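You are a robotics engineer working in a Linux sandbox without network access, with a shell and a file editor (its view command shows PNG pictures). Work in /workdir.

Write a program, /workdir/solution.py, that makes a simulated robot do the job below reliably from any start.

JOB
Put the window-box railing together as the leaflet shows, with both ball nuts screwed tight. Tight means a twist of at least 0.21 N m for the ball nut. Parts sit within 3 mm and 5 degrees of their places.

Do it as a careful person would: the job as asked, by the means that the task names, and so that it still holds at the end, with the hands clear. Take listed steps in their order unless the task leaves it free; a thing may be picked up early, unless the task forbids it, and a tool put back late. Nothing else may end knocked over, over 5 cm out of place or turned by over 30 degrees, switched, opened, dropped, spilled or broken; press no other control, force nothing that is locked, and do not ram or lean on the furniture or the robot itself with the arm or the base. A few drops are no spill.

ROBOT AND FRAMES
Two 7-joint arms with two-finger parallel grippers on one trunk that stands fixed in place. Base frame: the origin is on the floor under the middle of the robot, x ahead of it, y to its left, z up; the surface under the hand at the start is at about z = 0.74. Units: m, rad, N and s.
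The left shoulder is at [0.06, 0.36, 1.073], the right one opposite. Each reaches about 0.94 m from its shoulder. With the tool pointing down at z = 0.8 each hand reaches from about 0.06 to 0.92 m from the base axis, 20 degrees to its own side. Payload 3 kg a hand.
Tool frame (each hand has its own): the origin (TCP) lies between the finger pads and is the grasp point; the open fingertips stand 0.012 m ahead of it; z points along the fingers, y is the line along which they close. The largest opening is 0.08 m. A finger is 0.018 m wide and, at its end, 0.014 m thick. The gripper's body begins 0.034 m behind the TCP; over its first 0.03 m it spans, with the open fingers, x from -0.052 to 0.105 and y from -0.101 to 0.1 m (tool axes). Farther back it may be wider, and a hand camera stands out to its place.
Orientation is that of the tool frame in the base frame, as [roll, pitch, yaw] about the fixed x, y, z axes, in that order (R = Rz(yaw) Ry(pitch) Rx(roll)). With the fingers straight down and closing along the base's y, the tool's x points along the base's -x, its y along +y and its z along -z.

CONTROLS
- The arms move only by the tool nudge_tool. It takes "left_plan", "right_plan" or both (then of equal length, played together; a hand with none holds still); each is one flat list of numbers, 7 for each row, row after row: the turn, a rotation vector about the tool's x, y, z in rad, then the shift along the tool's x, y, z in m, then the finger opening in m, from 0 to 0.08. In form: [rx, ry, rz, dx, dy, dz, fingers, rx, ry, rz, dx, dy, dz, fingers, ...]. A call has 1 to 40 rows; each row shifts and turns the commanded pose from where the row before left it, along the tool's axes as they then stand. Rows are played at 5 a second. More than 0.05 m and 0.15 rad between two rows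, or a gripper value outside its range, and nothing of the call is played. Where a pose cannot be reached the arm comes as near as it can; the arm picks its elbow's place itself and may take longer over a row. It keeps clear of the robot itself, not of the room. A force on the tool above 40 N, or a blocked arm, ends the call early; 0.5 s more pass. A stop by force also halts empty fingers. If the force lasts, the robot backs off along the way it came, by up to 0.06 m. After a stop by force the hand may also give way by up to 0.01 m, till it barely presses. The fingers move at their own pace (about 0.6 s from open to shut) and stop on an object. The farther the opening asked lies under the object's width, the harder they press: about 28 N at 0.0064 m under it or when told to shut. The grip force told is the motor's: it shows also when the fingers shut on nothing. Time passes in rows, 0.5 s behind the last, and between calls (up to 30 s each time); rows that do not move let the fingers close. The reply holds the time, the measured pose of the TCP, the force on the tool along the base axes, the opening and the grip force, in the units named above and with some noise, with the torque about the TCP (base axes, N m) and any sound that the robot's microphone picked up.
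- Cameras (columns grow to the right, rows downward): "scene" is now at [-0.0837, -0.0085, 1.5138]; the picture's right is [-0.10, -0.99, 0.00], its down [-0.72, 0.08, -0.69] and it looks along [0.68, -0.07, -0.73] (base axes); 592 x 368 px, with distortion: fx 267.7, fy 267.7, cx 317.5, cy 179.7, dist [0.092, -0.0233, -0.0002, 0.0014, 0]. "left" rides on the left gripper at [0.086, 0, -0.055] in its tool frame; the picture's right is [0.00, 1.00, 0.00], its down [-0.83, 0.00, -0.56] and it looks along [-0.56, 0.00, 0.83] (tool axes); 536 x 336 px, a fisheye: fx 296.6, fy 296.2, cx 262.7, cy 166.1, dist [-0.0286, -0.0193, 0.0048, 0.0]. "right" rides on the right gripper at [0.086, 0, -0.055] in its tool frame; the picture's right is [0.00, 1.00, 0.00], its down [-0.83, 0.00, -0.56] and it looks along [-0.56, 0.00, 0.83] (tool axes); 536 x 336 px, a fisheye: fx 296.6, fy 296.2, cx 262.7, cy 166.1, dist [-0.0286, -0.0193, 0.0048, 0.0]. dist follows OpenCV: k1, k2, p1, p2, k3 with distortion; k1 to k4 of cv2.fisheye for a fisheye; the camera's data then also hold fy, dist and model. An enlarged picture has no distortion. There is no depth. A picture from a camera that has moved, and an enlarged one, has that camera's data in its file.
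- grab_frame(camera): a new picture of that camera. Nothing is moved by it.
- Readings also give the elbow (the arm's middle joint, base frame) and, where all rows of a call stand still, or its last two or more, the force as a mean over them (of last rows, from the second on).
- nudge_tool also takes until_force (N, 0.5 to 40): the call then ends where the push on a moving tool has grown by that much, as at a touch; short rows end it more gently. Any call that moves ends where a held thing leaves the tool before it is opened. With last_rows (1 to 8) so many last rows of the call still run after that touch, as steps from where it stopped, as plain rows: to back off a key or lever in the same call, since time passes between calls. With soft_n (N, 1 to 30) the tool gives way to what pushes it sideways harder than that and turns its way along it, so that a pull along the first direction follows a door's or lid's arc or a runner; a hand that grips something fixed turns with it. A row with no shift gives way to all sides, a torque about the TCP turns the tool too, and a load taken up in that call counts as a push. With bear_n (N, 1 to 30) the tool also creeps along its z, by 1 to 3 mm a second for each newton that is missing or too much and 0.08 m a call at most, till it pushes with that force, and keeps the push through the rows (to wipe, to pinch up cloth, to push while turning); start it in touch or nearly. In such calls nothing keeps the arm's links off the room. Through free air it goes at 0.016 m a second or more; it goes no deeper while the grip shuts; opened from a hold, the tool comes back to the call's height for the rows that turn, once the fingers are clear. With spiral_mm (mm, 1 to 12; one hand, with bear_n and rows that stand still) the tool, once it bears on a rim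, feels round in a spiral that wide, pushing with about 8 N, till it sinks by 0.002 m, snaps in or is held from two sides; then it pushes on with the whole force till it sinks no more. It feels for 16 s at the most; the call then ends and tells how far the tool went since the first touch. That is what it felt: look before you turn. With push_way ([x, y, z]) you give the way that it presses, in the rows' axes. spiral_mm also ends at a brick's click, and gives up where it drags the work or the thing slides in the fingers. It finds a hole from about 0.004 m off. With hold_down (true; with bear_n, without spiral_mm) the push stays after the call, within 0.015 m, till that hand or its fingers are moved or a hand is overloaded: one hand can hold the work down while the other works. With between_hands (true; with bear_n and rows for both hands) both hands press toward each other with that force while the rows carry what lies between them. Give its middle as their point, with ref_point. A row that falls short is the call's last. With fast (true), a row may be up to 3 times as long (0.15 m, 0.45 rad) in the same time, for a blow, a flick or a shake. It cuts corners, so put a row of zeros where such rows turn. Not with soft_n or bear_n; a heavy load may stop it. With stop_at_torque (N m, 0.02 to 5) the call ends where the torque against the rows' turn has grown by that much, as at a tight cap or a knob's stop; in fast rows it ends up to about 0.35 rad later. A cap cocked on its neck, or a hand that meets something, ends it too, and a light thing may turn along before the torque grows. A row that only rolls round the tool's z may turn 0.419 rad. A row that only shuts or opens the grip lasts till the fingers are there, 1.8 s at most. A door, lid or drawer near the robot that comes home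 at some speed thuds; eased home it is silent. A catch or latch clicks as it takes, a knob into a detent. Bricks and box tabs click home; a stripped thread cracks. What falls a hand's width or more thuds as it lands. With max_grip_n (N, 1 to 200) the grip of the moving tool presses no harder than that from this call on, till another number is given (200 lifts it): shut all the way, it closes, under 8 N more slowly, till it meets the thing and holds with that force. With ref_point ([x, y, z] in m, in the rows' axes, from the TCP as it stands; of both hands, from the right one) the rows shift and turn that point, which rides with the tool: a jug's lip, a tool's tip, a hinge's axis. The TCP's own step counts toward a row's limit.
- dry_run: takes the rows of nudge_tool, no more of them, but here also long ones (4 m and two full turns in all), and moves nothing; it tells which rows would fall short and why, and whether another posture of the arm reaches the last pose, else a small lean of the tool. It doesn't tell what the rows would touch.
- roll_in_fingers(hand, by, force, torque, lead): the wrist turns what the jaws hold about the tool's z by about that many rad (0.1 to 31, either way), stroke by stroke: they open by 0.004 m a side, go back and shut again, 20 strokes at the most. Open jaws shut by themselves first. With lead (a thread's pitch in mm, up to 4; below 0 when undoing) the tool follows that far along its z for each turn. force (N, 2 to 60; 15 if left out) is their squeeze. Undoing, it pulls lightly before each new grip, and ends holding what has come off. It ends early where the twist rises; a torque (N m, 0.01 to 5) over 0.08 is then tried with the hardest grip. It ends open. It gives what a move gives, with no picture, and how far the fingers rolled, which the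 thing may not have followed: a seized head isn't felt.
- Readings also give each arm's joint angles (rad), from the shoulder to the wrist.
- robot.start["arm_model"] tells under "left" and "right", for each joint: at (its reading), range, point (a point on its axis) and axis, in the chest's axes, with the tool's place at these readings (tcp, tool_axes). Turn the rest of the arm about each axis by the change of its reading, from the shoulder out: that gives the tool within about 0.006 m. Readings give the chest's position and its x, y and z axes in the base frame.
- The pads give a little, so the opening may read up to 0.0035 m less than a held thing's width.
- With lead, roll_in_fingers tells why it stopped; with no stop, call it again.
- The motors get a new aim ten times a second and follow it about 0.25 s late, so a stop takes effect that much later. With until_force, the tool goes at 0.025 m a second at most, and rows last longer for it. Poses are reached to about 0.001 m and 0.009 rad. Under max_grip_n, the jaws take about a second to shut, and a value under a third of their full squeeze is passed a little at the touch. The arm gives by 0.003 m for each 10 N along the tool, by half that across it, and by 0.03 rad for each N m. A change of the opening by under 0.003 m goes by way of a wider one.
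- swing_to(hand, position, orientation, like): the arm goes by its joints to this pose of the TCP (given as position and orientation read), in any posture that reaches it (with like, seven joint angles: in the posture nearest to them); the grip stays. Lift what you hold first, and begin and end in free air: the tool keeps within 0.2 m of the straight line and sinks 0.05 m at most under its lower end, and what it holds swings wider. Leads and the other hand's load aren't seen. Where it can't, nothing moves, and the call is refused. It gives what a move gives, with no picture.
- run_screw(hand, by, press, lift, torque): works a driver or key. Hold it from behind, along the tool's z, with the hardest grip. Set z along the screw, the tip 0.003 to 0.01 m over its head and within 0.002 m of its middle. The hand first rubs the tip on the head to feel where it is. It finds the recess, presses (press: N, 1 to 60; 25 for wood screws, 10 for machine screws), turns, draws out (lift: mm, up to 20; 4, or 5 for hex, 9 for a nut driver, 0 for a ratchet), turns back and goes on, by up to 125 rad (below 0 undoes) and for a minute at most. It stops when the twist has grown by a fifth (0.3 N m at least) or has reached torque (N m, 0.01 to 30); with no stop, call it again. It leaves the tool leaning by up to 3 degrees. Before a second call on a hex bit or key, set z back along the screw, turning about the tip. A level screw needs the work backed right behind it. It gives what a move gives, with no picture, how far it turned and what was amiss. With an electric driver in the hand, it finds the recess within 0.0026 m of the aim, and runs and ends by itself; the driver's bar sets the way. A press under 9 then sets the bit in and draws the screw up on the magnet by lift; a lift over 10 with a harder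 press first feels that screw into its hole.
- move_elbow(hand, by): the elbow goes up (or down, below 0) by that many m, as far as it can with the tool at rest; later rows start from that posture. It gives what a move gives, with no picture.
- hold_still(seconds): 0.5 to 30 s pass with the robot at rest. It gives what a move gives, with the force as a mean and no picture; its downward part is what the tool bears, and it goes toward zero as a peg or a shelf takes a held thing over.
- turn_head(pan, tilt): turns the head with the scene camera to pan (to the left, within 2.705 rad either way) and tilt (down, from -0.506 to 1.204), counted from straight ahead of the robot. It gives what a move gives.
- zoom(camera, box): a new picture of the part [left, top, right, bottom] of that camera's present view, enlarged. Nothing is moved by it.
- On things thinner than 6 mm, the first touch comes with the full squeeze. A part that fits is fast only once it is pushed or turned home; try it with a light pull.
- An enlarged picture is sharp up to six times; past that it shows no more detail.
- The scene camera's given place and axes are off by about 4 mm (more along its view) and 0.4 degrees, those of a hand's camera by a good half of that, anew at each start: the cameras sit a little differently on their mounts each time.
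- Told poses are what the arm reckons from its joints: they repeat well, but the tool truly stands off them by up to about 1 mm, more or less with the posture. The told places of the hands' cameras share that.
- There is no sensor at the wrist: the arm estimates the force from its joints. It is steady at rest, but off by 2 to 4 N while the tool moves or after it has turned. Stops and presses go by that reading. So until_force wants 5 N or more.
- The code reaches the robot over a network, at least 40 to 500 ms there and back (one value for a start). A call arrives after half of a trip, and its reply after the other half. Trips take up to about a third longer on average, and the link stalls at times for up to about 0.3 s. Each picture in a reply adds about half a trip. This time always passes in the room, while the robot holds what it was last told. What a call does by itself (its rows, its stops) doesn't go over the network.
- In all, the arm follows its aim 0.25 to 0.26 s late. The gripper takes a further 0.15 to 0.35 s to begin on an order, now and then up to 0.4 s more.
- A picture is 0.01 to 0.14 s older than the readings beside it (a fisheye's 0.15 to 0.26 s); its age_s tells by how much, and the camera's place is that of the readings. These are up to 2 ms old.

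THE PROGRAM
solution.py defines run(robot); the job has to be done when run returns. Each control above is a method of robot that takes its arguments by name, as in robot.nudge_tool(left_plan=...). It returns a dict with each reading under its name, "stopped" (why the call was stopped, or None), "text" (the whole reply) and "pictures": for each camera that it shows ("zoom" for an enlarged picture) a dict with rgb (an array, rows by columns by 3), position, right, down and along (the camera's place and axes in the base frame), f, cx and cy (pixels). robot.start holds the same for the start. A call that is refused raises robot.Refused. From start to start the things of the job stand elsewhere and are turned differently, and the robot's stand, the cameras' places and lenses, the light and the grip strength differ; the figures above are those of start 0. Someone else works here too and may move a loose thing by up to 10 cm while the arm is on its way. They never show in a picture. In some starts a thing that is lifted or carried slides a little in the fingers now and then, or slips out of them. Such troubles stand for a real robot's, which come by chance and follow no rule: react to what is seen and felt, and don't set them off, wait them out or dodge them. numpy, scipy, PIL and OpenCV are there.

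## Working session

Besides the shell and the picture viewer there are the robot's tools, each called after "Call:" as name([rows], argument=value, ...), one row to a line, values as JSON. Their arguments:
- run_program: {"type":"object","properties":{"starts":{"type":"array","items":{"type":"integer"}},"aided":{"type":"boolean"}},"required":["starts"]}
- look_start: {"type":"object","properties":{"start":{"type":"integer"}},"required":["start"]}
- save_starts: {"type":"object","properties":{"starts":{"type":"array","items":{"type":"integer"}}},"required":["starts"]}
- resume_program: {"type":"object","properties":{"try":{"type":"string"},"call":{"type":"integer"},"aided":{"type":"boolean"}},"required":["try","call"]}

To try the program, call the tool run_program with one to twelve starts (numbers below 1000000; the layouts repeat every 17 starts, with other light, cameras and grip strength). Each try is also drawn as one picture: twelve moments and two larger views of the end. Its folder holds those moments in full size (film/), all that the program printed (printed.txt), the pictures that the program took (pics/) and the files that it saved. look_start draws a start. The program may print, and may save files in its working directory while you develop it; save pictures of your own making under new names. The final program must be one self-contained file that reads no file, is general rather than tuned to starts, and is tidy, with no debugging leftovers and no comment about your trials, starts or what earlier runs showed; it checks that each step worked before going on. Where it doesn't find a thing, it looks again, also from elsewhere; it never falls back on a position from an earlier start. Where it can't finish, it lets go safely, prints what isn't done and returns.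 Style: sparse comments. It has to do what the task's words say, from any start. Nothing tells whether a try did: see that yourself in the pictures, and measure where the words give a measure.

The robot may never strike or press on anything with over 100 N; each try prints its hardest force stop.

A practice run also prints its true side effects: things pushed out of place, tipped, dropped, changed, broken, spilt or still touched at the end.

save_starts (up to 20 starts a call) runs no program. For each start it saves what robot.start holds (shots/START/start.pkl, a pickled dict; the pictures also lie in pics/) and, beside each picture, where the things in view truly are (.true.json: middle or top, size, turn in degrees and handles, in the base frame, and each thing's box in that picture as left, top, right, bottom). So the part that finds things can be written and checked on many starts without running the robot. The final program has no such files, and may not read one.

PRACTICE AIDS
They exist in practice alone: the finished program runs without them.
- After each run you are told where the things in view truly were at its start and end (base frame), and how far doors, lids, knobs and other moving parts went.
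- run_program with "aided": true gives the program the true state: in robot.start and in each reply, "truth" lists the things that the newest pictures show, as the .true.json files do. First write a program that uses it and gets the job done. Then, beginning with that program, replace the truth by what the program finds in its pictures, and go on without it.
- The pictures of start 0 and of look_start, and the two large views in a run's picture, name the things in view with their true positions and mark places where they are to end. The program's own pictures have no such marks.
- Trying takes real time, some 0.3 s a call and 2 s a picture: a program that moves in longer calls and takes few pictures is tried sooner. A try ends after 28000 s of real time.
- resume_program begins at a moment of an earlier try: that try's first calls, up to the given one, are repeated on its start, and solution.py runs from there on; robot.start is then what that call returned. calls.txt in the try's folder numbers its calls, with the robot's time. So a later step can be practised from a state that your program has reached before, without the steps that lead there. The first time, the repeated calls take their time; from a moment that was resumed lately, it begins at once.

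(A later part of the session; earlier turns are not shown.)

```bash
cd /workdir && cat src/f_job.py
```

```text
# ---------------------------------------------------------------- the job

SURVEY = {'right': [(-0.1, -0.22), (-0.1, -0.46), (0.11, -0.46), (0.13, -0.2), (0.15, -0.03)],
          'left': [(-0.1, 0.05), (-0.1, 0.42), (0.11, 0.36), (0.15, 0.08)]}
TWIST = 0.27
PATIENCE = 25
HANDLE, HANDLE_OPENING = hand_pose((0, 0, 0.078), np.pi, SLANT) @ frame(-Z * 0.002), 0.026
SLIDES = [(-0.07, 0, 0), (-0.11, 0, 0), (0.06, 0, 0), (0.09, 0, 0), (0, 0.07, 0), (0, -0.07, 0)]


class Job:
    def __init__(self, robot):
        self.robot = robot
        self.arms = [Arm(robot, 'right'), Arm(robot, 'left')]
        self.base = self.rack = self.leaflet = self.table = self.shore = self.bare = self.home = None
        self.loose, self.fitted, self.grasps, self.doubts = [], {}, [], []

    # ---- what is where

    def things(self, but=()):
        everything = [self.base, self.rack, self.leaflet, *self.loose, *self.fitted.values()]
        return [thing for thing in everything if thing is not None and thing not in but]

    def railing(self):
        return [self.base, *self.fitted.values()]

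    def shift_railing(self, change):
        for thing in self.railing():
            thing.pose = change @ thing.pose

    def obstacles(self, part=None):
        return cloud(self.things([part]))

    def place(self, kind, y, level='seat'):
        return self.base.pose @ frame((0, y, getattr(KIT[kind], level)))

    def inland(self, point):
        """How far a point is from the table's edges."""
        return self.shore[tuple(np.clip((point[:2] - CORNER) / CELL, 0, np.array(CELLS) - 1).astype(int))]

    def missing(self):
        have = [thing.kind for thing in self.things()]
        return {kind: len(KIT[kind].places) - have.count(kind) for kind in KIT if len(KIT[kind].places) > have.count(kind)}

    def is_new(self, thing):
        core = thing.shape.bounds.mean(1) + 0.7 * (thing.shape.bounds - thing.shape.bounds.mean(1))
        return thing.kind in self.missing() and box_gap(apply(inv(thing.pose), self.obstacles()), core) > 0

    def is_gone(self, view, part):
        self.prepare([view], [part])
        return part.kind != 'picket' and view.shows(part) > 0.5 and likeness([view], part) < 0.2

    def prepare(self, views, but=()):
        prepare(views, table_grid(self.base.pose[:2, 3] if self.base else (0.62, 0), (0.21, 0.5)), self.things(but))
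        return views

    def scene_views(self, pan, tilt):
        self.robot.turn_head(pan=pan, tilt=tilt)
        self.robot.hold_still(seconds=0.5)
        lens = self.robot.start['pictures']['scene']
        boxes = [np.array([left, -0.4, left + 0.9, 0.4]) * lens['f'] + [lens['cx'], lens['cy']] * 2 for left in (-0.7, -0.2)]
        return self.prepare([View(self.robot.zoom(camera='scene', box=[int(v) for v in box])['pictures']['zoom'])
                             for box in boxes])

    def find_work(self):
        """Finds the base and the leaflet with the head's camera."""
        for pan, tilt in ((0, 0.72), (-0.2, 0.62), (0.2, 0.85), (0.45, 0.7), (-0.45, 0.75)):
            views = self.scene_views(pan, tilt)
            if self.base is None:
                self.base = next((base for score, base in find(views, 'base', 3) if score > 0.5), None)
            pose, support = max((find_leaflet(view) for view in views), key=lambda found: found[1])
            if self.leaflet is None and support > 0.35:
                self.leaflet = Thing('leaflet', pose)
            if self.base and self.leaflet:
                return
        if self.base is None:
            raise Trouble('the base is not in sight')

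    def survey_view(self, arm, spot, distance=0.45):
        for lean in (-0.3, -0.15, 0, 0.15, 0.3):
            T = arm.eye_pose((*spot[:2], TABLE), distance, 0, lean)
            T = shifted(T, Z * max(0, 1.07 - T[2, 3]))
            if arm.solve(T) is not None:
                arm.opening = OPEN
                self.travel(arm, T)
                return [arm.look((*spot[:2], TABLE), 0.2)]
        return []

    def get_bearings(self, arm):
        """Looks over the arm's side of the table, and at the base from all round to calibrate the hand's camera."""
        views = sum((self.survey_view(arm, apply(self.base.pose, (*spot, 0))) for spot in SURVEY[arm.name]), [])
        base, _ = settle([v for v in views if v.shows(self.base) > 0.3], self.base, 0.021, 0.003, (-0.02, 0, 0.02))
        y, close = arm.side * POSTS[1], []
        post = [(0, y, STUD_TOP), (0, y, 0.02), (0, 0.65 * y, TUBE_TOP)]
        for yaw, lean in ((0, 0.35), (1.2, 0), (0, 0), (-1.2, 0), (-2.4, 0)):
            T = hand_pose(apply(base, (0, y, 0.3)), yaw * arm.side, lean)
            if arm.solve(T) is not None:
                self.travel(arm, T)
                close.append(arm.look(apply(base, post), 0.015))
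        arm.mount, base, support = calibrate(close + views, base)
        if support < 0.5:
            raise Trouble('the base cannot be measured')
        self.base.pose = base
        return views

    def find_pickets(self, views):
        """Finds the rack and the pickets that stand in it."""
        if 'picket' in self.missing() and not any(part.kind == 'picket' for part in self.loose):
            found = find(self.prepare(views, [self.rack]), 'rack', 2, self.table)
            self.rack = next((rack for score, rack in found if score > 0.3), self.rack)
        for x in SLOTS if self.rack and 'picket' in self.missing() else ():
            picket = Thing('picket', self.rack.pose @ frame((x, 0, SLOT_FLOOR)))
            if all(norm(picket.middle - other.middle) > 0.02 for other in self.loose):
                showing = [v for v in self.prepare(views) if v.shows(picket) > 0.4]
                if showing:
                    pose = search(showing, picket.shape, [picket.pose], 0.009, 0.0015)
                    picket.pose, support = refine(showing, picket.shape, pose, (0.002, 0.002, 0, 0.01, 0.01, 0))
                    if support > 0.5 and likeness(showing, picket) > 0.2 and 'picket' in self.missing():
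                        self.loose.append(picket)

    def survey(self):
        for arm in self.arms:
            self.park(arm)
        self.find_work()
        views = sum((self.get_bearings(arm) for arm in self.arms), [])
        self.table = table_cells(layer(self.prepare(views), 'table', 0), self.base.pose[:2, 3])
        self.shore = cv2.distanceTransform(self.table.astype(np.uint8), cv2.DIST_L2, 3) * CELL
        self.find_pickets(views)
        for kinds in (['rail'], ['post collar', 'ball nut', 'picket collar', 'finial']):
            self.prepare(views)
            found = sum((find(views, kind, len(KIT[kind].places) + 3, self.table) for kind in kinds), [])
            for score, thing in sorted(found, key=lambda f: -f[0]):
                if score > 0.45 and self.is_new(thing):
                    self.loose.append(thing)
        self.bare = layer(self.prepare(views), 'table', 0) * self.table
        self.look_round(self.rack.middle if self.rack and 'picket' in self.missing() else self.base.middle)

    def find_base_again(self):
        """Measures the base anew, in case it has been moved with all that is on it."""
        arm = min(self.arms, key=lambda arm: arm.parked)
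        views = sum((self.survey_view(arm, apply(self.base.pose, (-0.03, y, 0)), 0.5) for y in (-0.1, 0.1)), [])
        pose, support = settle(self.prepare(views, [self.base]), self.base, 0.012, 0.003, (-0.02, 0, 0.02))
        if support < 0.5:
            found = find(self.prepare(views, self.railing()), 'base', 2, self.table)
            pose = next((base.pose for score, base in found if score > 0.4), self.base.pose)
        half_turn = frame(rot=Z * np.pi * (abs(yaw_of(inv(self.base.pose) @ pose)) > 2))
        self.shift_railing(pose @ half_turn @ inv(self.base.pose))

    def inspect(self, arm, thing, views):
        """Close pictures settle how a thing lies that the wide ones showed; gives a score and the thing."""
        if thing.kind != 'picket':
            return identify(self.prepare([arm.look(thing.corners, 0.025)]), thing)
        ends = self.prepare([arm.look(apply(thing.pose, Z * z), 0.02) for z in (0, PICKET_LENGTH)])
        thing.pose, support = refine(views + ends, thing.shape, thing.pose, (0.003, 0.002, 0.004, 0.02, 0.02, 0), 0.005,
                                     frame(Z * PICKET_LENGTH / 2))
        return support, thing

    def find_rail(self, arm, views):
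        """Where the pictures show a stretch of the rail, looks at its two ends and adds it; tells whether it did."""
        for score, rail in find(self.prepare(views), 'rail', 2, self.table)[:1]:
            if score > 0.3:
                ends = sum((self.survey_view(arm, apply(rail.pose, Y * y), 0.38) for y in (-0.17, 0.17)), [])
                found = find(self.prepare(views + ends), 'rail', 3, self.table)
                self.loose += [thing for score, thing in found[:1] if score > 0.4 and self.is_new(thing)]
        return 'rail' not in self.missing()

    def find_strays(self, arm, views):
        """Adds the missing parts that the last picture shows, whichever way up they lie."""
        self.find_pickets(views)
        self.prepare(views)
        found = [f for kind, count in self.missing().items() for tilt in KIT[kind].rests
                 for f in find(views, kind, count + 2, self.table, tilt)]
        tried = []
        for score, thing in sorted(found, key=lambda f: -f[0]):
            again = any(other.kind == thing.kind and norm(other.middle - thing.middle) < 0.02 for other in tried)
            if score > 0.35 and not again and self.is_new(thing) and views[-1].shows(thing) > 0.6:
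                tried.append(thing)
                score, thing = self.inspect(arm, thing, views)
                if score > 0.5 and self.is_new(thing):
                    self.loose.append(thing)

    def look_round(self, near, first=True):
        """Looks for missing parts, first where they were seen last, then all over the table.

        The rail comes first, since a stretch of it may pass for a collar."""
        nearest = min(self.arms, key=lambda arm: norm(arm.points[0] - near) + 0.15 * arm.parked)
        spots = [(arm, apply(self.base.pose, (*spot, 0))) for arm in self.arms for spot in SURVEY[arm.name]]
        spots += [(arm, spot + (0.05, -0.07 * arm.side, 0)) for arm, spot in spots]
        spots.sort(key=lambda s: norm(s[1] - near) + 0.3 * (s[0] is not nearest))
        views = []
        for arm, spot in [(nearest, near + (0, side, 0)) for side in (0, 0.1, -0.1)] + spots:
            for view in self.survey_view(arm, spot, 0.38) if self.missing() else ():
                views = views[-2:] + [view]
                self.loose = [part for part in self.loose if not self.is_gone(view, part)]
                if 'rail' not in self.missing():
                    self.find_strays(arm, views)
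                elif self.find_rail(arm, views) and first:
                    return self.look_round(near, False)

    # ---- getting about

    def park(self, arm):
        if not arm.parked:
            self.fly(arm, hand_pose((0.3, arm.side * 0.62, 1.15), arm.side * 0.6))
            arm.parked = True

    def travel(self, arm, T):
        for other in self.arms:
            if other is not arm:
                self.park(other)
        arm.parked = False
        self.fly(arm, T)

    def fly(self, arm, T):
        """Goes to T by a free route; where there is none, it first draws back."""
        q = arm.solve(T)
        if q is None:
            raise Trouble('a place is out of reach')
        dots = self.obstacles(arm.held)
        boxes = hand_boxes(max(arm.width, arm.opening), None if arm.held is None else apply(arm.grip, arm.held.shape.dots))
        while True:
            route = arm.held and low_route(arm, T, q, boxes, dots, self.inland)
            if route:
                return arm.go(*route, step=0.024)
            route = high_route(arm, T, q, boxes, dots)
            if route:
                break
            height = arm.pose[2, 3]
            if height < 1.15:
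                arm.go(retreat(arm, boxes, dots))
            if arm.pose[2, 3] < height + 0.02:
                raise Trouble('there is no free way for the arm')
        for step in route:
            if step.ndim == 1:
                arm.swing(step)
            else:
                arm.go(step)

    # ---- picking

    def aim(self, move):
        """Looks at the part from over it; gives its pose as the grasp sees it."""
        arm, part = move.arm, move.part
        view, = self.prepare([arm.look(part.corners, 0.02)], [part])
        before = part.pose
        if part.kind == 'picket':
            spread = (0.002, 0, 0.002, 0, 0.02, 0) if part.fallen else (0.001, 0.001, 0, 0.01, 0.01, 0.02)
            part.pose, support = refine([view], part.shape, before, spread, 0.004)
        else:
            part.pose, support = settle([view], part, 0.006, 0.001, turns_to_try(part))
        if support < 0.45 or (likeness([view], part) < 0.15 and clarity(view, part) < 0.45):
            raise Trouble(f'a {part.kind} is not where it was', part)
        return part.pose @ inv(before) @ move.source

    def take(self, move):
        arm, part = move.arm, move.part
        self.grasps.append(move.source @ move.grasp)
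        self.travel(arm, overlook(arm, move.source @ move.grasp))
        arm.opening = move.opening
        source = self.aim(move)
        T = source @ move.grasp
        arm.home_in(T @ frame(-Z * 0.05), within=0.003)
        for _ in range(6):
            before = norm(arm.pose[:3, 3] - T[:3, 3])
            arm.move(T, step=0.02, until_force=8)
            short = norm(arm.pose[:3, 3] - T[:3, 3])
            if short < 0.001 or short > before - 0.002:
                break
        if short < 0.004:
            arm.set_fingers(0, max_grip_n=8 if move.goal is None else 200)
        width = np.ptp(apply(inv(move.grasp), part.shape.corners)[:, 1])
        if short >= 0.004 or not width - 0.006 < arm.width < move.opening - 0.006:
            arm.set_fingers(move.opening, max_grip_n=200)
            arm.move(overlook(arm, T))
            raise Trouble(f'the grasp missed a {part.kind}', part)
        arm.held, arm.clasp, arm.origin = part, min(width, arm.width), source
        arm.grip = inv(move.grasp @ frame(apply(inv(T), arm.pose[:3, 3]) * (1, 0, 1)))
        arm.go(shifted(arm.pose, Z * lift_for(move)), step=0.015)

    def measure(self, arm, view, swing=0.16):
        """Finds how the part sits in the fingers, where it may have slid or turned."""
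        part, T = arm.held, view.tool @ arm.grip
        self.prepare([view], [part])
        pads, step = frame(Z * KIT[part.kind].hold), min(0.08, 0.004 / part.shape.size)
        starts = [T @ pads @ frame(rot=X * a) @ inv(pads) for a in np.arange(-swing, swing + 1e-3, step)]
        slid = search([view], part.shape, starts, 0.009, 0.0015, T[:3, 1:3].T)
        fits = [refine([view], part.shape, U, (0.0006, 0.001, 0.001, 0.02, 0.004, 0.004), 0.003, pads) for U in (T, slid)]
< truncated lines 290-397 >
...e."""
        part = Thing(kind, self.place(kind, y))
        spread = (0.0005, 0.0005, 0.002, 0.01, 0.01, 0.02) if kind == 'picket' else (0.001, 0.001, 0.003, 0, 0, 0.05)
        for T in (arm.pose, *(arm.eye_pose(part.middle, 0.33, yaw, 0.1) for yaw in (0.25, -0.25))):
            if T is arm.pose or arm.solve(T) is not None:
                if T is not arm.pose:
                    self.travel(arm, T)
                view, = self.prepare([arm.look(part.corners, 0.01)])
                pose, support = refine([view], part.shape, part.pose, spread, 0.003)
                seen = Thing(kind, pose)
                if (support > 0.55 and clarity(view, seen) > 0.4 and abs(pose[2, 3] - part.pose[2, 3]) < 0.003
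                        and (LOOKS[kind][0] != 'brass' or likeness([view], seen) > 0.3)):
                    return seen
        return None

    def fit(self, move, y):
        arm, part = move.arm, move.part
        self.take(move)
        try:
            entry = self.insert(self.hang(move, y) if move.goal is None else move, y)
            if part.kind == 'ball nut':
                tight = self.screw(arm, entry)
            else:
                if 'collar' in part.kind:
                    self.lower(arm)
                self.let_go(arm)
        except Trouble as trouble:
            if arm.held or part.kind == 'ball nut' or norm((trouble.near - self.place(part.kind, y)[:3, 3])[:2]) > 0.04:
                raise
            self.free_hands()
        self.loose.remove(part)
        self.fitted[part.kind, y] = Thing(part.kind, self.place(part.kind, y))
        if part.kind == 'ball nut':
            self.find_base_again()
        self.confirm(arm, part.kind, y)
        if part.kind == 'ball nut' and not tight and (part.kind, y) in self.fitted:
            self.doubts.append('a ball nut may not be tight')

    def confirm(self, arm, kind, y):
        """Checks the part just fitted. One that shows neither there nor anywhere else is taken to be on, with a doubt."""
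        part = self.fitted.pop((kind, y))
        count = len(self.loose)
        seen = self.seated(arm, kind, y)
        if seen is None:
            self.look_round(part.middle)
            if any(other.kind == kind for other in self.loose[count:]):
                return
            self.doubts.append(f'a {kind} may not sit right')
        self.fitted[kind, y] = seen or part

    # ---- moving parts to where they can be taken

    def set_down(self, arm, goal):
        self.travel(arm, shifted(goal, Z * 0.05) @ inv(arm.grip))
        arm.home_in(shifted(goal, Z * 0.04) @ inv(arm.grip), arm.grip[:3, 3], 0.001)
        arm.move(shifted(goal, -Z * 0.003) @ inv(arm.grip), step=0.005, until_force=7)
        self.let_go(arm)

    def put_back(self, arm):
        """Sets what the hand holds down where it came from, a picket also in the rack, or else on what is below it."""
        part, dots, axis = arm.held, self.obstacles(arm.held), (arm.pose @ arm.grip)[:3, 2]
        slots = [Thing('picket', self.rack.pose @ frame((x, 0, SLOT_FLOOR))) for x in SLOTS if self.rack and part.kind == 'picket']
        others = cloud([other for other in self.loose if other is not part])
        goals = [arm.origin] + [T for slot in slots if slot.distance(others) > 0.005 for T in variants('picket', slot.pose)]
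        move = Move(0, arm, inv(arm.grip), None, opening=arm.width + 0.019)
        moves = by_cost(move._replace(goal=T, cost=set_down_cost(move, T, dots) + norm((T - arm.origin)[:3, 3]))
                        for T in goals if T[:3, 2] @ axis > 0.4)
        try:
            if not moves:
                raise Trouble(f'there is no place for a {part.kind}')
            self.set_down(arm, moves[0].goal)
            part.pose = moves[0].goal
        except Trouble:
            if arm.held:
                arm.move(shifted(arm.pose, Z * (TABLE - arm.pose[2, 3])), step=0.005, until_force=7)
                self.let_go(arm)
            self.loose.remove(part)

    def free_spots(self, part, dots):
        """Poses on the bare table with room for the part and the fingers, the handiest first."""
        spots, long = [], part.shape.size > 0.1
        half = np.ptp(apply(resting(part.kind, KIT[part.kind].rests[0]), part.shape.corners), axis=0) / 2
        half = np.full(2, half.max() + 0.01) if part.fallen and not long else half[:2]
        floor = np.mgrid[-half[0] - 0.015:half[0] + 0.015:0.004, -half[1] - 0.015:half[1] + 0.015:0.004, 0:1].reshape(3, -1).T
        box = np.array([[(*-half, 0), (*half, 0.05)]])
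        yaws = (0, np.pi / 2, 0.8, -0.8) if long else (0,)
        for x, y, yaw in itertools.product(np.arange(-0.22, 0.2, 0.025), np.arange(-0.5, 0.7, 0.035), yaws):
            T = self.base.pose @ upright(x, y, yaw, 0)
            cells = ((apply(T, floor)[:, :2] - CORNER) / CELL).astype(int)
            if (cells >= 0).all() and (cells < CELLS).all() and self.bare[tuple(cells.T)].mean() > 0.9:
                room = box_gap(apply(inv(T), dots[::3]), box)
                crowd = sum(max(0, 0.12 - norm((other.middle - T[:3, 3])[:2])) for other in self.loose if other is not part)
                if room > 0.025 and norm((T[:3, 3] - part.middle)[:2]) > 0.03:
                    way = 0.3 * norm((T[:3, 3] - part.middle)[:2]) + 3 * max(0, 0.085 - self.inland(T[:3, 3]))
                    spots.append((np.hypot(x + 0.15, 0.4 * y) + 3 * max(0, 0.05 - room) + 2 * crowd + way, T))
        return [T for _, T in sorted(spots, key=lambda spot: spot[0])]

    def easiest(self, moves, dots, *bounds):
        """As easiest, but a grasp that has been tried before counts as harder."""
        def tries(T):
            return sum(norm(T[:3, 3] - old[:3, 3]) < 0.006 and norm(T[:3, :3] - old[:3, :3]) < 0.15 for old in self.grasps[-6:])

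        return easiest([move._replace(cost=move.cost + 0.3 * tries(move.source @ move.grasp)) for move in moves], dots, *bounds)

    def relay(self, moves, suits):
        """Makes one of the moves, ending on a free spot at a pose that suits; tells whether there was a way."""
        if not moves:
            return False
        part = moves[0].part
        dots = self.obstacles(part)
        moves = self.easiest(moves, dots, np.inf, 0.3)[:4]
        turns = 2 if part.shape.size > 0.1 else 8 if part.fallen else 4
        for spot in self.free_spots(part, dots)[:40] if moves else ():
            ends = [move._replace(goal=spot @ frame(rot=Z * 2 * np.pi * k / turns) @ move.goal) for move in moves for k in range(turns)]
            for move in by_cost(end._replace(cost=end.cost + set_down_cost(end, end.goal, dots)) for end in ends)[:3]:
                skew = 0 if part.fallen else yaw_of(inv(move.source) @ part.pose)
                there = Thing(part.kind, move.goal @ frame(rot=Z * skew))
                if move.cost < moves[0].cost + 0.9 and suits(there):
                    self.carry(move, there)
                    return True
        return False

    def carry(self, move, there):
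        fallen = move.part.fallen
        self.take(move)
        self.set_down(move.arm, move.goal)
        move.part.pose = there.pose
        if fallen:
            self.loose.remove(move.part)
            self.look_round(there.middle)

    def railing_before(self, kind):
        """The things that stay put, with the railing as it will stand when the kind's turn comes."""
        kinds = list(KIT)[:list(KIT).index(kind)]
        return cloud([thing for thing in self.things() if thing.kind not in KIT]
                     + [Thing(other, self.place(other, y)) for other in kinds for y in KIT[other].places])

    def handy(self, part):
        """Whether the part can be taken easily when its turn comes."""
        moves = [move for move in shifting_moves(self.arms, part) if move.cost < (0.15 if part.kind == 'ball nut' else 0.5)]
        return bool(easiest(moves, self.railing_before(part.kind), 0.8))

    def bring_forward(self, part, suits):
        """Stands the part up or moves it to a better spot; tells whether there was a way."""
        if part.fallen == (part.kind == 'picket'):
            return self.relay(shifting_moves(self.arms, part), suits)
        if part.kind == 'picket':
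            return False
        dots = self.obstacles(part)
        return (self.relay(righting_moves(self.arms, part), lambda there: True)
                or self.relay(shifting_moves(self.arms, part), lambda there: easiest(righting_moves(self.arms, there), dots, 1.5)))

    def make_reachable(self, parts, suits):
        """Moves one of the parts, or else a neighbour that may be in the hand's way."""
        if any(self.bring_forward(part, suits) for part in parts):
            return True
        pairs = [(other.distance(cloud([part])), other, part) for part in parts for other in self.loose
                 if other not in parts and other.kind != 'picket']
        return any(self.bring_forward(other, lambda there: there.distance(cloud([part])) > 0.11 and self.handy(there))
                   for distance, other, part in sorted(pairs, key=lambda pair: pair[0]) if distance < 0.1)

    def clear_the_way(self):
        """Moves forward one of the parts that the pickets would shut in; tells whether it did."""
        parts = [part for part in self.loose if part.kind != 'picket' and (part.fallen or not self.handy(part))]
        return self.make_reachable(parts, self.handy)

    def slider(self, way):
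        """The arm that can best slide the railing that way by its middle picket, if there is room."""
        if ('picket', 0.0) not in self.fitted:
            return None
        others, T = self.things(self.railing()), self.base.pose @ HANDLE
        for other in others:
            gaps = [box_gap(apply(inv(self.base.pose), cloud([other]) - t * way), self.base.shape.boxes)
                    for t in np.linspace(0, 1, 9)]
            if min(gaps) < min(0.012, gaps[0] - 0.001):
                return None
        if min(self.inland(corner + way) for corner in self.base.corners[::5]) < 0.04:
            return None
        poses = [T @ frame(-Z * 0.055), T, shifted(T, way), shifted(T, way) @ frame(-Z * 0.055)]
        moves = by_cost(Move(path_cost(arm, poses, hand_boxes(HANDLE_OPENING), cloud(others)), arm, T, None) for arm in self.arms)
        return moves[0].arm if moves else None

    def slide(self, arm, way):
        T = self.base.pose @ HANDLE
        arm.opening = HANDLE_OPENING
        self.travel(arm, T @ frame(-Z * 0.055))
        arm.home_in(T @ frame(-Z * 0.03), within=0.001)
        arm.move(T, step=0.01, until_force=8)
        arm.set_fingers(0, max_grip_n=200)
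        start = arm.pose
        if abs(arm.width - KIT['picket'].width) < 0.004:
            arm.move(shifted(start, way), step=0.005, until_force=30)
        self.shift_railing(frame((arm.pose - start)[:3, 3] * (1, 1, 0)))
        arm.set_fingers(HANDLE_OPENING)
        arm.move(arm.pose @ frame(-Z * 0.055))
        self.find_base_again()

    def open_up(self, parts):
        """Slides the railing away from a part that it shuts in; tells whether there was a way."""
        best, limit = None, np.inf
        for way in np.array(SLIDES):
            arm = self.slider(way)
            self.shift_railing(frame(way))
            for part in parts if arm else ():
                for move in easiest(shifting_moves(self.arms, part), self.obstacles(part), limit - 0.1)[:1]:
                    best, limit = (arm, way), move.cost
            self.shift_railing(frame(-way))
        if best:
            self.home = self.base.middle if self.home is None else self.home
            self.slide(*best)
        return bool(best)

    def slide_home(self):
        if self.home is not None:
            way = (self.home - self.base.middle) * (1, 1, 0)
            arm = self.slider(way)
            if arm:
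                self.home = None
                self.slide(arm, way)

    # ---- the steps

    def advance(self, kind, y):
        """Makes one move towards having a part of the kind at the place y."""
        parts = [part for part in self.loose if part.kind == kind]
        if not parts:
            raise Trouble(f'a {kind} is not to be found', near=self.base.middle)
        if kind == 'picket' and y == HOLES[0] and self.clear_the_way():
            return
        puts = ways_to_fit(self.arms, kind, self.place(kind, y, 'entry'), cloud([t for t in self.things() if t not in parts]))
        best = []
        for part in parts:
            best = self.easiest(fitting_moves(puts, part), self.obstacles(part), best[0].cost if best else np.inf) or best
        if best:
            self.fit(best[0], y)
        elif not (self.make_reachable(parts, lambda there: easiest(fitting_moves(puts, there), self.obstacles(), 1.5))
                  or self.open_up(parts)):
            raise Trouble(f'no {kind} can be reached', near=parts[0].middle)

    def free_hands(self):
        for arm in self.arms:
            if arm.held:
                self.put_back(arm)
            if arm.opening < 0.005:
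                arm.set_fingers(0.05, max_grip_n=200)

    def recover(self, trouble):
        """Forgets what may have been moved, and looks for it."""
        self.free_hands()
        near, kind = trouble.near, trouble.part and trouble.part.kind
        if near is None:
            self.find_base_again()
            near = self.base.middle
        self.loose = [part for part in self.loose if part is not trouble.part and not part.kind == kind == 'picket'
                      and (part.kind == 'rail' or part.distance((*near[:2], TABLE)) > 0.045)]
        self.look_round(near)

    def complete(self, kind, y):
        trouble, met = None, []
        for _ in range(PATIENCE):
            try:
                if trouble:
                    self.recover(trouble)
                trouble = None
                if (kind, y) in self.fitted:
                    return self.slide_home()
                self.advance(kind, y)
            except Trouble as latest:
                trouble = latest
                met.append(str(trouble))
                if met.count(met[-1]) > 5:
                    break
        raise trouble or Trouble(f'a {kind} does not get to its place')

    def assemble(self):
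        self.survey()
        for kind in KIT:
            for y in KIT[kind].places:
                self.complete(kind, y)

    def finish(self):
        self.free_hands()
        for arm in self.arms:
            self.park(arm)


def run(robot):
    job = Job(robot)
    for stage in (job.assemble, job.finish):
        try:
            stage()
        except (Trouble, robot.Refused) as trouble:
            print('Stopped:', trouble)
    undone = [kind for kind in KIT for y in KIT[kind].places if (kind, y) not in job.fitted]
    notes = [f'{undone.count(kind)} x {kind} not fitted' for kind in KIT if kind in undone] + job.doubts
    print('Not done: ' + '; '.join(notes) if notes else 'The railing is assembled.')
```

```bash
cd /workdir && sed -n 286,400p src/f_job.py
```

```text
        pads, step = frame(Z * KIT[part.kind].hold), min(0.08, 0.004 / part.shape.size)
        starts = [T @ pads @ frame(rot=X * a) @ inv(pads) for a in np.arange(-swing, swing + 1e-3, step)]
        slid = search([view], part.shape, starts, 0.009, 0.0015, T[:3, 1:3].T)
        fits = [refine([view], part.shape, U, (0.0006, 0.001, 0.001, 0.02, 0.004, 0.004), 0.003, pads) for U in (T, slid)]
        part.pose, support = fits[int(fits[1][1] > fits[0][1] + 0.08)]
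        if support < 0.45 or clarity(view, part) < 0.25:
            raise Trouble(f'a {part.kind} cannot be made out in the fingers', part)
        arm.grip = inv(view.tool) @ part.pose

    def hang(self, move, y):
        """Lets a picket swing upright in the fingers and grips it firmly; gives the move that takes it on from there."""
        arm = move.arm
        for force in (5, 200):
            arm.set_fingers(0, max_grip_n=force)
        pads, up = Z * KIT['picket'].hold, (arm.pose @ arm.grip)[2]
        arm.grip = arm.grip @ frame(pads, X * np.arctan2(-up[1], up[2])) @ frame(-pads)
        self.measure(arm, arm.look(apply(arm.pose @ arm.grip, bar(0.07, 0, 0.13))), 0.7)
        moves = fittings(arm, 'picket', self.place('picket', y, 'entry'), inv(arm.grip), self.obstacles(move.part))
        if not moves:
            raise Trouble('a picket hangs too crooked', move.part)
        return moves[0]._replace(part=move.part)

    # ---- fitting

    def sight(self, arm, y):
        """Measures the part in the hand and, in the same picture, its place; gives the place's pose at the entry."""
        part = arm.held
        entry = self.place(part.kind, y, 'entry')
        target = self.fitted['picket', y] if part.kind in ('picket collar', 'finial') else self.base
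        view = arm.look(np.vstack([apply(arm.pose @ arm.grip, part.shape.corners),
                                   apply(entry, bar(0.02, -0.045 * (part.kind != 'picket'), 0))]), 0.004)
        self.measure(arm, view)
        self.prepare([view], [target])
        if target is self.base:
            point = np.array([0, y, KIT[part.kind].entry])
            pose, support = refine([view], target.shape, target.pose, (0.002, 0.002, 0, 0, 0, 0.002), 0.003, frame(point))
        else:
            point = Z * PICKET_LENGTH
            pose, support = refine([view], target.shape, target.pose, (0.0005, 0.0005, 0, 0.012, 0.012, 0.02), 0.003)
        if support < 0.4:
            raise Trouble(f'the place for a {part.kind} cannot be made out')
        return frame(apply(pose, point), entry[:3, :3])

    def insert(self, move, y):
        """Puts the part on as deep as the hand can from above; gives its pose at the entry."""
        arm, kind, kit = move.arm, move.part.kind, KIT[move.part.kind]
        turn = frame(rot=(inv(self.base.pose) @ move.goal)[:3, :3])
        aside = -0.055 * X * (kind == 'rail')
        beyond = 0.003 * (kit.entry - kit.depth < kit.seat + 0.001)
        within, doubt = (0.001, 0.008) if kind == 'picket' else (0.0005, 0.0025)
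        for attempt in range(4):
            above = shifted(self.place(kind, y, 'entry'), Z * 0.025 + aside) @ turn @ inv(arm.grip)
            if attempt:
                arm.go(above)
            else:
                self.travel(arm, above)
            entry = self.sight(arm, y) @ turn
            foot = arm.grip[:3, 3]
            arm.home_in(shifted(entry, Z * (doubt + 0.0015)) @ inv(arm.grip), foot, within)
            for step, force in ((0.005, 10), (0.002, 14)):
                arm.move(shifted(entry, -Z * (kit.depth + beyond)) @ inv(arm.grip), step=step, until_force=force)
                sunk = entry[2, 3] - apply(arm.pose, foot)[2]
                if sunk > kit.depth - doubt:
                    return entry
            arm.go(shifted(arm.pose, Z * (sunk + 0.025)), step=0.01)
        raise Trouble(f'a {kind} does not go on')

    def lower(self, arm):
        """Swings the hand, with a light grip, out from over the bar, and slides the collar down beside it."""
        part, grasp, start = arm.held, inv(arm.grip), arm.pose @ arm.grip
        arm.set_fingers(0, max_grip_n=5)
        arm.follow([shifted(start, -Z * 0.008 * min(t, 1)) @ slanted(grasp, t)
                    for t in (*np.linspace(0.04, 1.04, 26), 1.02, 1)])
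        arm.grip = inv(slanted(grasp))
        boxes, dots = hand_boxes(arm.width + 0.011), self.obstacles(part)
        for drop in np.arange(0, MOST_DROP + 0.001, 0.005):
            T = shifted(start, Z * (TABLE + TUBE_TOP + drop - start[2, 3])) @ slanted(grasp)
            q = arm.solve(T, arm.joints)
            if q is not None and gap(arm, q, boxes, dots) > 0.005:
                break
        arm.move(T, step=0.01, until_force=12, max_grip_n=10)

    def screw(self, arm, entry):
        """Runs the nut down its stud, and tries it with the hardest grip; tells whether it bore TWIST."""
        arm.held, tight = None, False
        T = shifted(entry, -Z * KIT['ball nut'].depth) @ grasp_for('ball nut', 0)
        if norm(rotvec(inv(arm.pose) @ T)) > 0.04:
            arm.set_fingers(0.04)
            arm.home_in(T)
        for i, by in enumerate((16, 16, 8, 5, 5, 5)):
            stopped = arm.call('roll_in_fingers', hand=arm.name, by=by, force=20, torque=TWIST, lead=1.25)['stopped']
            arm.opening = 0.046
            if stopped or i > 1:
                start = frame(T[:3, 3] - Z * 0.006, arm.pose[:3, :3]) @ frame(rot=-Z * 0.6)
                arm.home_in(start)
                arm.set_fingers(0, max_grip_n=200)
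                stopped = arm.play([[0, 0, 0.05, 0, 0, 0, 0]] * 8, stop_at_torque=TWIST)['stopped']
                tight, gone = bool(stopped) and rotvec(inv(start) @ arm.pose)[2] < 0.3, arm.width < 0.02
                arm.set_fingers(0.046)
                if tight or gone:
                    break
        arm.move(arm.pose @ frame(-Z * 0.055))
        return tight

    def let_go(self, arm):
        part = arm.held
        part.pose, arm.held = arm.pose @ arm.grip, None
        arm.set_fingers(arm.width + 0.011, max_grip_n=200)
        arm.move(arm.pose @ frame(-Z * 0.055))

    def seated(self, arm, kind, y):
        """The part, if it shows at its place from where the hand is or from another side."""
        part = Thing(kind, self.place(kind, y))
        spread = (0.0005, 0.0005, 0.002, 0.01, 0.01, 0.02) if kind == 'picket' else (0.001, 0.001, 0.003, 0, 0, 0.05)
        for T in (arm.pose, *(arm.eye_pose(part.middle, 0.33, yaw, 0.1) for yaw in (0.25, -0.25))):
```

```bash
cd /workdir && cat src/a_geom.py src/b_parts.py src/d_arm.py
```

```text
"""Assembles the window-box railing: post collars, pickets, picket collars, top rail, ball nuts, finials."""
import functools
import itertools
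from collections import namedtuple

import cv2
import numpy as np
from scipy.spatial import ConvexHull
from scipy.spatial.transform import Rotation

TABLE = 0.74
X, Y, Z = np.eye(3)
norm = np.linalg.norm


# ---------------------------------------------------------------- poses (4 x 4 matrices)

def frame(p=(0, 0, 0), rot=(0, 0, 0)):
    T = np.eye(4)
    T[:3, :3] = cv2.Rodrigues(np.array(rot, float))[0] if np.ndim(rot) == 1 else rot
    T[:3, 3] = p
    return T


def inv(T):
    return frame(-T[:3, :3].T @ T[:3, 3], T[:3, :3].T)


def apply(T, P):
    return np.asarray(P) @ T[:3, :3].T + T[:3, 3]


def rotvec(R):
    return Rotation.from_matrix(R[:3, :3]).as_rotvec()


def upright(x, y, yaw=0.0, z=TABLE):
    return frame((x, y, z), Z * yaw)


def shifted(T, d):
    return frame(d) @ T


def yaw_of(T):
    return np.arctan2(T[1, 0], T[0, 0])


def wrap(a, period=2 * np.pi):
    return (a + period / 2) % period - period / 2


def between(A, B, t):
    return frame(A[:3, 3] + t * (B[:3, 3] - A[:3, 3]), A[:3, :3] @ frame(rot=t * rotvec(inv(A) @ B))[:3, :3])


# ---------------------------------------------------------------- shapes

def square(half, z, corner=0.0, at=(0, 0)):
    a, b = np.broadcast_to(half, 2)
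    if corner:
        quarter = [(a, b - corner), (a - corner, b), (corner - a, b), (-a, b - corner)]
    else:
        quarter = [(a, b), (-a, b)]
    return [(at[0] + s * x, at[1] + s * y, z) for s in (1, -1) for x, y in quarter]


def circle(r, z, at=(0, 0), n=24):
    return [(at[0] + r * np.cos(t), at[1] + r * np.sin(t), z) for t in np.arange(n) * 2 * np.pi / n]


def turned(profile, at=(0, 0)):
    return sum((circle(r, z, at) for r, z in profile), [])


def bar(half, z0, z1, corner=0.0, at=(0, 0)):
    return square(half, z0, corner, at) + square(half, z1, corner, at)


def box_gap(P, boxes):
    return norm(np.maximum(0, np.maximum(boxes[:, 0] - P[:, None], P[:, None] - boxes[:, 1])), axis=2).min(initial=1)


class Shape:
    """Convex solids, whose outlines show in a picture, and closed lines on their faces."""

    def __init__(self, solids, marks=(), spacing=0.006):
        self.planes, ends, faces, dots, count = [], [], [], [], 0
        for points in solids:
            hull = ConvexHull(points)
            for corners in hull.points[hull.simplices]:
                n = int(2 * norm(np.ptp(corners, axis=0)) / spacing) + 1
                i, j = np.triu_indices(n + 1)
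                dots.append(np.c_[i, j - i, n - j] @ corners / n)
            self.planes.append(np.unique(hull.equations.round(7), axis=0))
            for i, neighbours in enumerate(hull.neighbors):
                for j in neighbours:
                    if j > i and hull.equations[i, :3] @ hull.equations[j, :3] < 0.99995:
                        ends.append(count + np.intersect1d(hull.simplices[i], hull.simplices[j]))
                        faces.append(hull.equations[[i, j]])
            count += len(points)
        for points in marks:
            for i in range(len(points)):
                ends.append([count + i, count + (i + 1) % len(points)])
                faces.append([[0, 0, 0, 1], [0, 0, 0, -1]])
            count += len(points)
        self.solids = [np.array(s) for s in solids]
        self.corners = np.vstack(list(solids) + list(marks))
        self.ends, self.faces = np.array(ends), np.array(faces)
        self.size = norm(np.ptp(self.corners, axis=0))
        self.bounds = np.array([[self.corners.min(0), self.corners.max(0)]])
        self.boxes = np.array([[solid.min(0), solid.max(0)] for solid in self.solids])
        dots = np.vstack([self.corners] + dots)
        self.dots = dots[np.unique((dots / (spacing, spacing, spacing / 3)).round(), axis=0, return_index=True)[1]]

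    def holds(self, P):
        return np.any([(P @ planes[:, :3].T + planes[:, 3]).max(-1) <= 0 for planes in self.planes], axis=0)

    def hides(self, eye, P):
        hidden = np.zeros(len(P), bool)
        ray = P - eye
        reach = 1 - 3e-4 / norm(ray, axis=1)
        for planes in self.planes:
            outside = planes[:, :3] @ eye + planes[:, 3] + 5e-5
            rate = ray @ planes[:, :3].T + 1e-12
            t = -outside / rate
            enter, leave = np.where(rate < 0, t, 0).max(1), np.where(rate > 0, t, 9).min(1)
            hidden |= enter < np.minimum(leave, reach)
        return hidden

    def outline(self, eye, step):
        """Edge numbers, fractions along them and points of the lines that show from eye."""
        front = self.faces @ np.append(eye, 1) > 0
        edges = np.flatnonzero(front[:, 0] != front[:, 1])
        a, b = self.corners[self.ends[edges].T]
        along = np.cumsum(norm(b - a, axis=1))
        marks = np.arange(step / 2, along[-1], step)
        k = np.searchsorted(along, marks)
        t = 1 - (along[k] - marks) / norm(b - a, axis=1)[k]
        P = a[k] + t[:, None] * (b - a)[k]
        shown = ~self.hides(eye, P)
        return edges[k][shown], t[shown], P[shown]


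# ---------------------------------------------------------------- the kit, each part standing on z = 0

HOLES = [0.056 * k for k in range(-2, 3)]
POSTS = [-0.175, 0.175]
TUBE_TOP, POST_TOP, STUD_TOP, HOLE_FLOOR = 0.0455, 0.1755, 0.205, 0.009
PICKET_LENGTH, RAIL_HEIGHT = 0.205, 0.014
PICKET_TOP, RAIL_TOP = HOLE_FLOOR + PICKET_LENGTH, POST_TOP + RAIL_HEIGHT
SLOTS, SLOT_FLOOR = [0.052 * k for k in range(-2, 3)], 0.006


def collar_shape(half, wall, top, height, hole):
    return Shape([bar(half, 0, wall, 0.0014) + square(top, height, 0.0014)], [square(hole, height, 0.0004)])


def base_shape():
    solids = [[(x, y, z + 0.0255) for y in (-0.1995, 0.1995) for x, z, _ in square((0.0195, 0.02), 0, 0.0014)]]
    for y in POSTS:
        solids += [bar((0.06, 0.0198), 0, 0.0053, at=(0, y)),
                   bar(0.0125, TUBE_TOP, POST_TOP - 0.0025, 0.0012, (0, y)) + square(0.01, POST_TOP, 0.0006, (0, y)),
                   turned([(0.004, POST_TOP), (0.004, STUD_TOP - 0.001), (0.003, STUD_TOP)], (0, y))]
    return Shape(solids, [square(0.0062, TUBE_TOP, at=(0, y)) for y in HOLES])


SHAPES = {
    'base': base_shape(),
    'rack': Shape([bar((0.1325, 0.0403), 0, 0.04)]),
    'leaflet': Shape([[(x, y, z) for y in (-0.21, 0.21) for x, z in ((0, 0), (0.155, 0.257), (0.16, 0))]], spacing=0.02),
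    'picket': Shape([bar(0.0027, 0, PICKET_LENGTH, 0.0002) + bar(0.006, 0.007, PICKET_LENGTH - 0.007, 0.0003)]),
    'rail': Shape([bar((0.0147, 0.195), 0, RAIL_HEIGHT - 0.001, 0.001) + square((0.0137, 0.194), RAIL_HEIGHT, 0.0005)],
                  [square(0.0067, RAIL_HEIGHT, at=(0, y)) for y in HOLES]
                  + [circle(0.0046, RAIL_HEIGHT, (0, y)) for y in POSTS]),
    'post collar': collar_shape(0.0194, 0.0114, 0.0158, 0.0187, 0.013),
    'picket collar': collar_shape(0.013, 0.0102, 0.0095, 0.0168, 0.0065),
    'finial': Shape([bar(0.011, 0, 0.026, 0.0009) + square(0.0065, 0.03, 0.0009),
                     turned([(0.005, 0.031), (0.0102, 0.0358), (0.011, 0.0412), (0.0073, 0.05), (0.0023, 0.0555)])],
                    [square(0.011, 0.026, 0.0009)]),
    'ball nut': Shape([turned([(0.0118, 0), (0.0118, 0.008)]),
                       turned([(0.01, 0.009), (0.0159, 0.016), (0.0159, 0.0254), (0.0131, 0.0313), (0.0103, 0.0347),
                               (0.005, 0.0372)])]),
}


# places: along the base; seat: height of the part's foot when home; entry: height at which it meets the work;
# depth: how far it is pushed on from above; hold: height of the pads on the part; turns: in how many ways it fits;
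# rests: the tilts at which it may lie on the table; rights: a tilt from which it falls upright.
Kind = namedtuple('Kind', 'places seat entry depth hold width turns rests rights')
LYING, FLAT = (0, np.pi / 2), (0, np.pi / 2, 2.05, np.pi)
KIT = {
    'post collar': Kind(POSTS, TUBE_TOP, STUD_TOP, 0.0425, 0.006, 0.0388, 4, FLAT, 0.6),
    'picket': Kind(HOLES, HOLE_FLOOR, TUBE_TOP, TUBE_TOP - HOLE_FLOOR, PICKET_LENGTH - 0.019, 0.012, 4, LYING[1:], 0),
    'picket collar': Kind(HOLES, TUBE_TOP, PICKET_TOP, 0.0425, 0.006, 0.026, 4, FLAT, 0.6),
    'rail': Kind([0.0], POST_TOP, PICKET_TOP, PICKET_TOP - POST_TOP, 0.0135, 0.03, 2, (0,), 0),
    'ball nut': Kind(POSTS, RAIL_TOP, STUD_TOP, 0.008, 0.02, 0.032, 8, (0, 1.35), 0.15),
    'finial': Kind(HOLES, RAIL_TOP, PICKET_TOP, PICKET_TOP - RAIL_TOP, 0.022, 0.022, 4, LYING, 0.17),
}


class Thing:
    def __init__(self, kind, pose):
        self.kind, self.shape, self.pose = kind, SHAPES[kind], pose

    @property
    def corners(self):
        return apply(self.pose, self.shape.corners)

    @property
    def middle(self):
        return apply(self.pose, self.shape.bounds[0].mean(0))

    @property
    def tilt(self):
        return np.arccos(np.clip(self.pose[2, 2], -1, 1))

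    @property
    def fallen(self):
        return self.tilt > 0.5

    def distance(self, P):
        return box_gap(apply(inv(self.pose), np.atleast_2d(P)), self.shape.bounds)

    def spun(self, angle):
        """The pose turned about the vertical through the middle."""
        return frame(self.middle, Z * angle) @ frame(-self.middle) @ self.pose


def resting(kind, tilt):
    """The pose of a part that is tilted about its x axis and lies centred on z = 0."""
    thing = Thing(kind, frame(rot=X * tilt))
    return shifted(thing.pose, -np.r_[thing.middle[:2], thing.corners[:, 2].min()])


# ---------------------------------------------------------------- arms

OPEN = 0.08
ZOOM_LIMIT = 0.13


class Trouble(Exception):
    """A step did not go as planned; a part may have gone astray near some place."""

    def __init__(self, words, part=None, near=None):
        super().__init__(words)
        self.part, self.spot = part, near

    @property
    def near(self):
        return self.part.middle if self.spot is None and self.part else self.spot


def hand_pose(p, yaw=0.0, lean=0.0):
    """Fingers down, the camera on the robot's side at yaw 0; lean swings the fingers away from the camera."""
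    return frame(p, Z * yaw) @ frame(rot=-Y * lean) @ frame(rot=Y * np.pi)


def finger_shape(width):
    solids = []
    for side in (1, -1):
        def slab(z, inner, outer, half):
            return [(x, side * (width / 2 + y), z) for x in (-half, half) for y in (inner, outer)]
        solids += [slab(0.012, 0, 0.014, 0.009) + slab(-0.007, 0, 0.016, 0.0095),
                   slab(-0.007, 0.009, 0.016, 0.0095) + slab(-0.036, 0.018, 0.027, 0.0105)]
    return Shape(solids)


class Arm:
    def __init__(self, robot, name):
        self.robot, self.name = robot, name
        start = robot.start
        model = start['arm_model'][name]
        chest = frame(start['chest position'], np.array(start['chest axes']).T)
        self.zero, self.limits = np.array(model['at']), np.array(model['range'])
        self.points = apply(chest, model['point'])
        self.axes = np.array(model['axis']) @ chest[:3, :3].T
        self.axes /= norm(self.axes, axis=1, keepdims=True)
        self.tool = chest @ frame(model['tcp'], Rotation.from_matrix(np.array(model['tool_axes']).T).as_matrix())
        self.side = np.sign(self.points[0, 1])
        self.opening, self.rested, self.parked = OPEN, True, False
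        self.held = self.grip = self.clasp = self.origin = None
        self.note(start)
        self.lens = start['pictures'][name]
        self.camera = inv(self.pose) @ View(self.lens).told
        self.mount = np.eye(4)

    def note(self, reply):
        n = self.name
        self.pose = frame(reply[n + '_position'], Rotation.from_euler('xyz', reply[n + '_orientation']).as_matrix())
        self.joints, self.width = np.array(reply[n + '_joint angles']), reply[n + '_width']
        self.force = np.array(reply[n + '_wrist_force'])
        return reply

    def forward(self, q):
        """The tool's pose and each joint's point and axis."""
        T, points, axes = np.eye(4), [], []
        for point, axis, angle in zip(self.points, self.axes, q - self.zero):
            points.append(T[:3, :3] @ point + T[:3, 3])
            axes.append(T[:3, :3] @ axis)
            R = cv2.Rodrigues(axis * angle)[0]
            T = T @ frame(point - R @ point, R)
        return T @ self.tool, np.array(points), np.array(axes)

    def solve(self, T, near=None):
        """Joint angles for the tool pose T with the elbow up, or swung out as in near; None if there are none."""
        out = T[:3, 3] - 0.2 * T[:3, 2] - self.points[0]
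        if norm(out) > 0.81 or np.hypot(out[0], out[1] + 2 * self.points[0, 1]) < 0.26:
            return None
        q = np.array([np.arctan2(out[1], out[0]) * self.axes[0, 2], 0.2, 0, 1.8, 0, 1.2, 0]) if near is None else near * 1.0
        if near is None:
            now, _, axes = self.forward(q)
            q[6] = wrap(yaw_of(T) - yaw_of(now)) * np.sign(axes[6, 2])
        free = [0, 1, 3, 4, 5, 6]
        for _ in range(25):
            now, points, axes = self.forward(q)
            miss = np.r_[T[:3, 3] - now[:3, 3], 0.3 * cv2.Rodrigues(T[:3, :3] @ now[:3, :3].T)[0].ravel()]
            if norm(miss) < 2e-4:
                q[6] = wrap(q[6] - self.limits[6].mean()) + self.limits[6].mean()
                fits = (q > self.limits[:, 0] + 0.08) & (q < self.limits[:, 1] - 0.08)
                return q if fits.all() and q[3] > 0.68 else None
            J = np.c_[np.cross(axes, now[:3, 3] - points), 0.3 * axes].T[:, free]
            change = np.linalg.solve(J.T @ J + 1e-4 * np.eye(6), J.T @ miss)
            q[free] += change * min(1, 0.5 / np.abs(change).max())
            q[3] = max(q[3], 0.55)
        return None

    def links(self, q):
        """The tool's pose, and capsules (end, end, radius) round the forearm and wrist."""
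        T, points, axes = self.forward(q)
        wrist, elbow, across, down = points[5], points[3], -self.side * axes[5], T[:3, 2]
        along = axes[4] * np.sign(axes[4] @ (wrist - elbow))
        knuckle = T[:3, 3] - 0.207 * down
        return T, [(wrist - 0.384 * along, wrist - 0.2 * along, 0.062), (elbow - 0.06 * across, elbow + 0.06 * across, 0.065),
                   (wrist - 0.2 * along + 0.05 * across, wrist + 0.085 * across, 0.05),
                   (wrist - 0.01 * across, wrist + 0.085 * across, 0.055), (wrist, knuckle, 0.052),
                   (knuckle - 0.04 * down, knuckle + 0.07 * down, 0.05)]

    def call(self, control, **arguments):
        self.rested = control == 'hold_still'
        reply = self.note(getattr(self.robot, control)(**arguments))
        if self.held and self.width < self.clasp - 0.007:
            part, self.held = self.held, None
            raise Trouble(f'a {part.kind} slipped out of the fingers', part, self.pose[:3, 3])
        return reply

    def swing(self, q):
        """Goes by the joints to the posture q; where that is refused, in stages, or else row by row."""
        for stages in (1, 3):
            try:
                for like in np.linspace(self.joints, q, stages + 1)[1:]:
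                    T = self.forward(like)[0]
                    self.call('swing_to', hand=self.name, position=T[:3, 3].tolist(), like=like.tolist(),
                              orientation=Rotation.from_matrix(T[:3, :3]).as_euler('xyz').tolist())
                return
            except self.robot.Refused:
                pass
        for like in np.linspace(self.joints, q, int(np.abs(q - self.joints).max() / 0.5) + 2)[1:]:
            self.go(self.forward(like)[0])

    def play(self, rows, **options):
        reply = None
        for i in range(0, len(rows), 40):
            reply = self.call('nudge_tool', **{self.name + '_plan': np.ravel(rows[i:i + 40]).tolist()}, **options)
            if reply['stopped']:
                break
        return reply

    def follow(self, path, **options):
        """Goes through the poses, a row for each; gives the reason if it was stopped."""
        steps = [inv(a) @ b for a, b in zip([self.pose] + path, path)]
        return self.play([[*rotvec(s), *s[:3, 3], self.opening] for s in steps], **options)['stopped']

    def move(self, *poses, step=0.03, **options):
        path = []
        for A, B in zip((self.pose, *poses), poses):
            n = max(1, int(np.ceil(max(norm((B - A)[:3, 3]) / step, norm(rotvec(inv(A) @ B)) / 0.13))))
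            path += [between(A, B, i / n) for i in range(1, n + 1)]
        return self.follow(path, **options)

    def go(self, *poses, step=0.045):
        """A move through free air."""
        if self.move(*poses, step=step):
            raise Trouble('the arm was stopped on its way')

    def home_in(self, T, point=(0, 0, 0), within=0.0005):
        """Goes to T and corrects till the point, given in the tool's frame, is truly at its place."""
        for _ in range(5):
            stopped = self.move(T)
            if stopped or (norm((apply(self.pose, point) - apply(T, point))[:2]) < within
                           and norm(rotvec(inv(self.pose) @ T)) < 0.012):
                return stopped

    def set_fingers(self, opening, **options):
        self.opening = opening
        self.play([[0, 0, 0, 0, 0, 0, opening]] * 2, **options)

    def eye_pose(self, point, distance, yaw=0.0, lean=0.0):
        """The tool pose from which the camera looks at point."""
        T = hand_pose((0, 0, 0), yaw, lean)
        return shifted(T, np.array(point) - apply(T @ self.camera, Z * distance))

    def look(self, points, margin=0.01):
        """An enlarged picture of the points and their surroundings."""
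        if not self.rested:
            self.call('hold_still', seconds=0.5)
        q = apply(inv(self.pose @ self.camera), np.atleast_2d(points))
        pad = margin / norm(q, axis=1).min()
        radius = np.hypot(q[:, 0], q[:, 1]) + 1e-9
        angle = np.minimum(np.arctan2(radius, q[:, 2]), 1.2)
        bent = angle * np.polyval([*self.lens['dist'][::-1], 1], angle ** 2)
        uv = q[:, :2] * (bent / radius)[:, None]
        middle, half = (uv.min(0) + uv.max(0)) / 2, np.maximum(np.ptp(uv, axis=0) / 2 + pad, ZOOM_LIMIT)
        size = np.array(self.lens['rgb'].shape[1::-1])
        low, high = ((middle + s * half) * self.lens['f'] + (self.lens['cx'], self.lens['cy']) for s in (-1, 1))
        low = np.clip(low, 0, size - 40)
        high = np.clip(high, low + 40, size)
        pic = self.robot.zoom(camera=self.name, box=[int(v) for v in (*low, *high)])['pictures']['zoom']
        view = View(pic, self.mount)
        view.tool = view.told @ inv(self.camera)
        view.hand = view.blockers = [(finger_shape(self.width), view.tool)]
        return view
```

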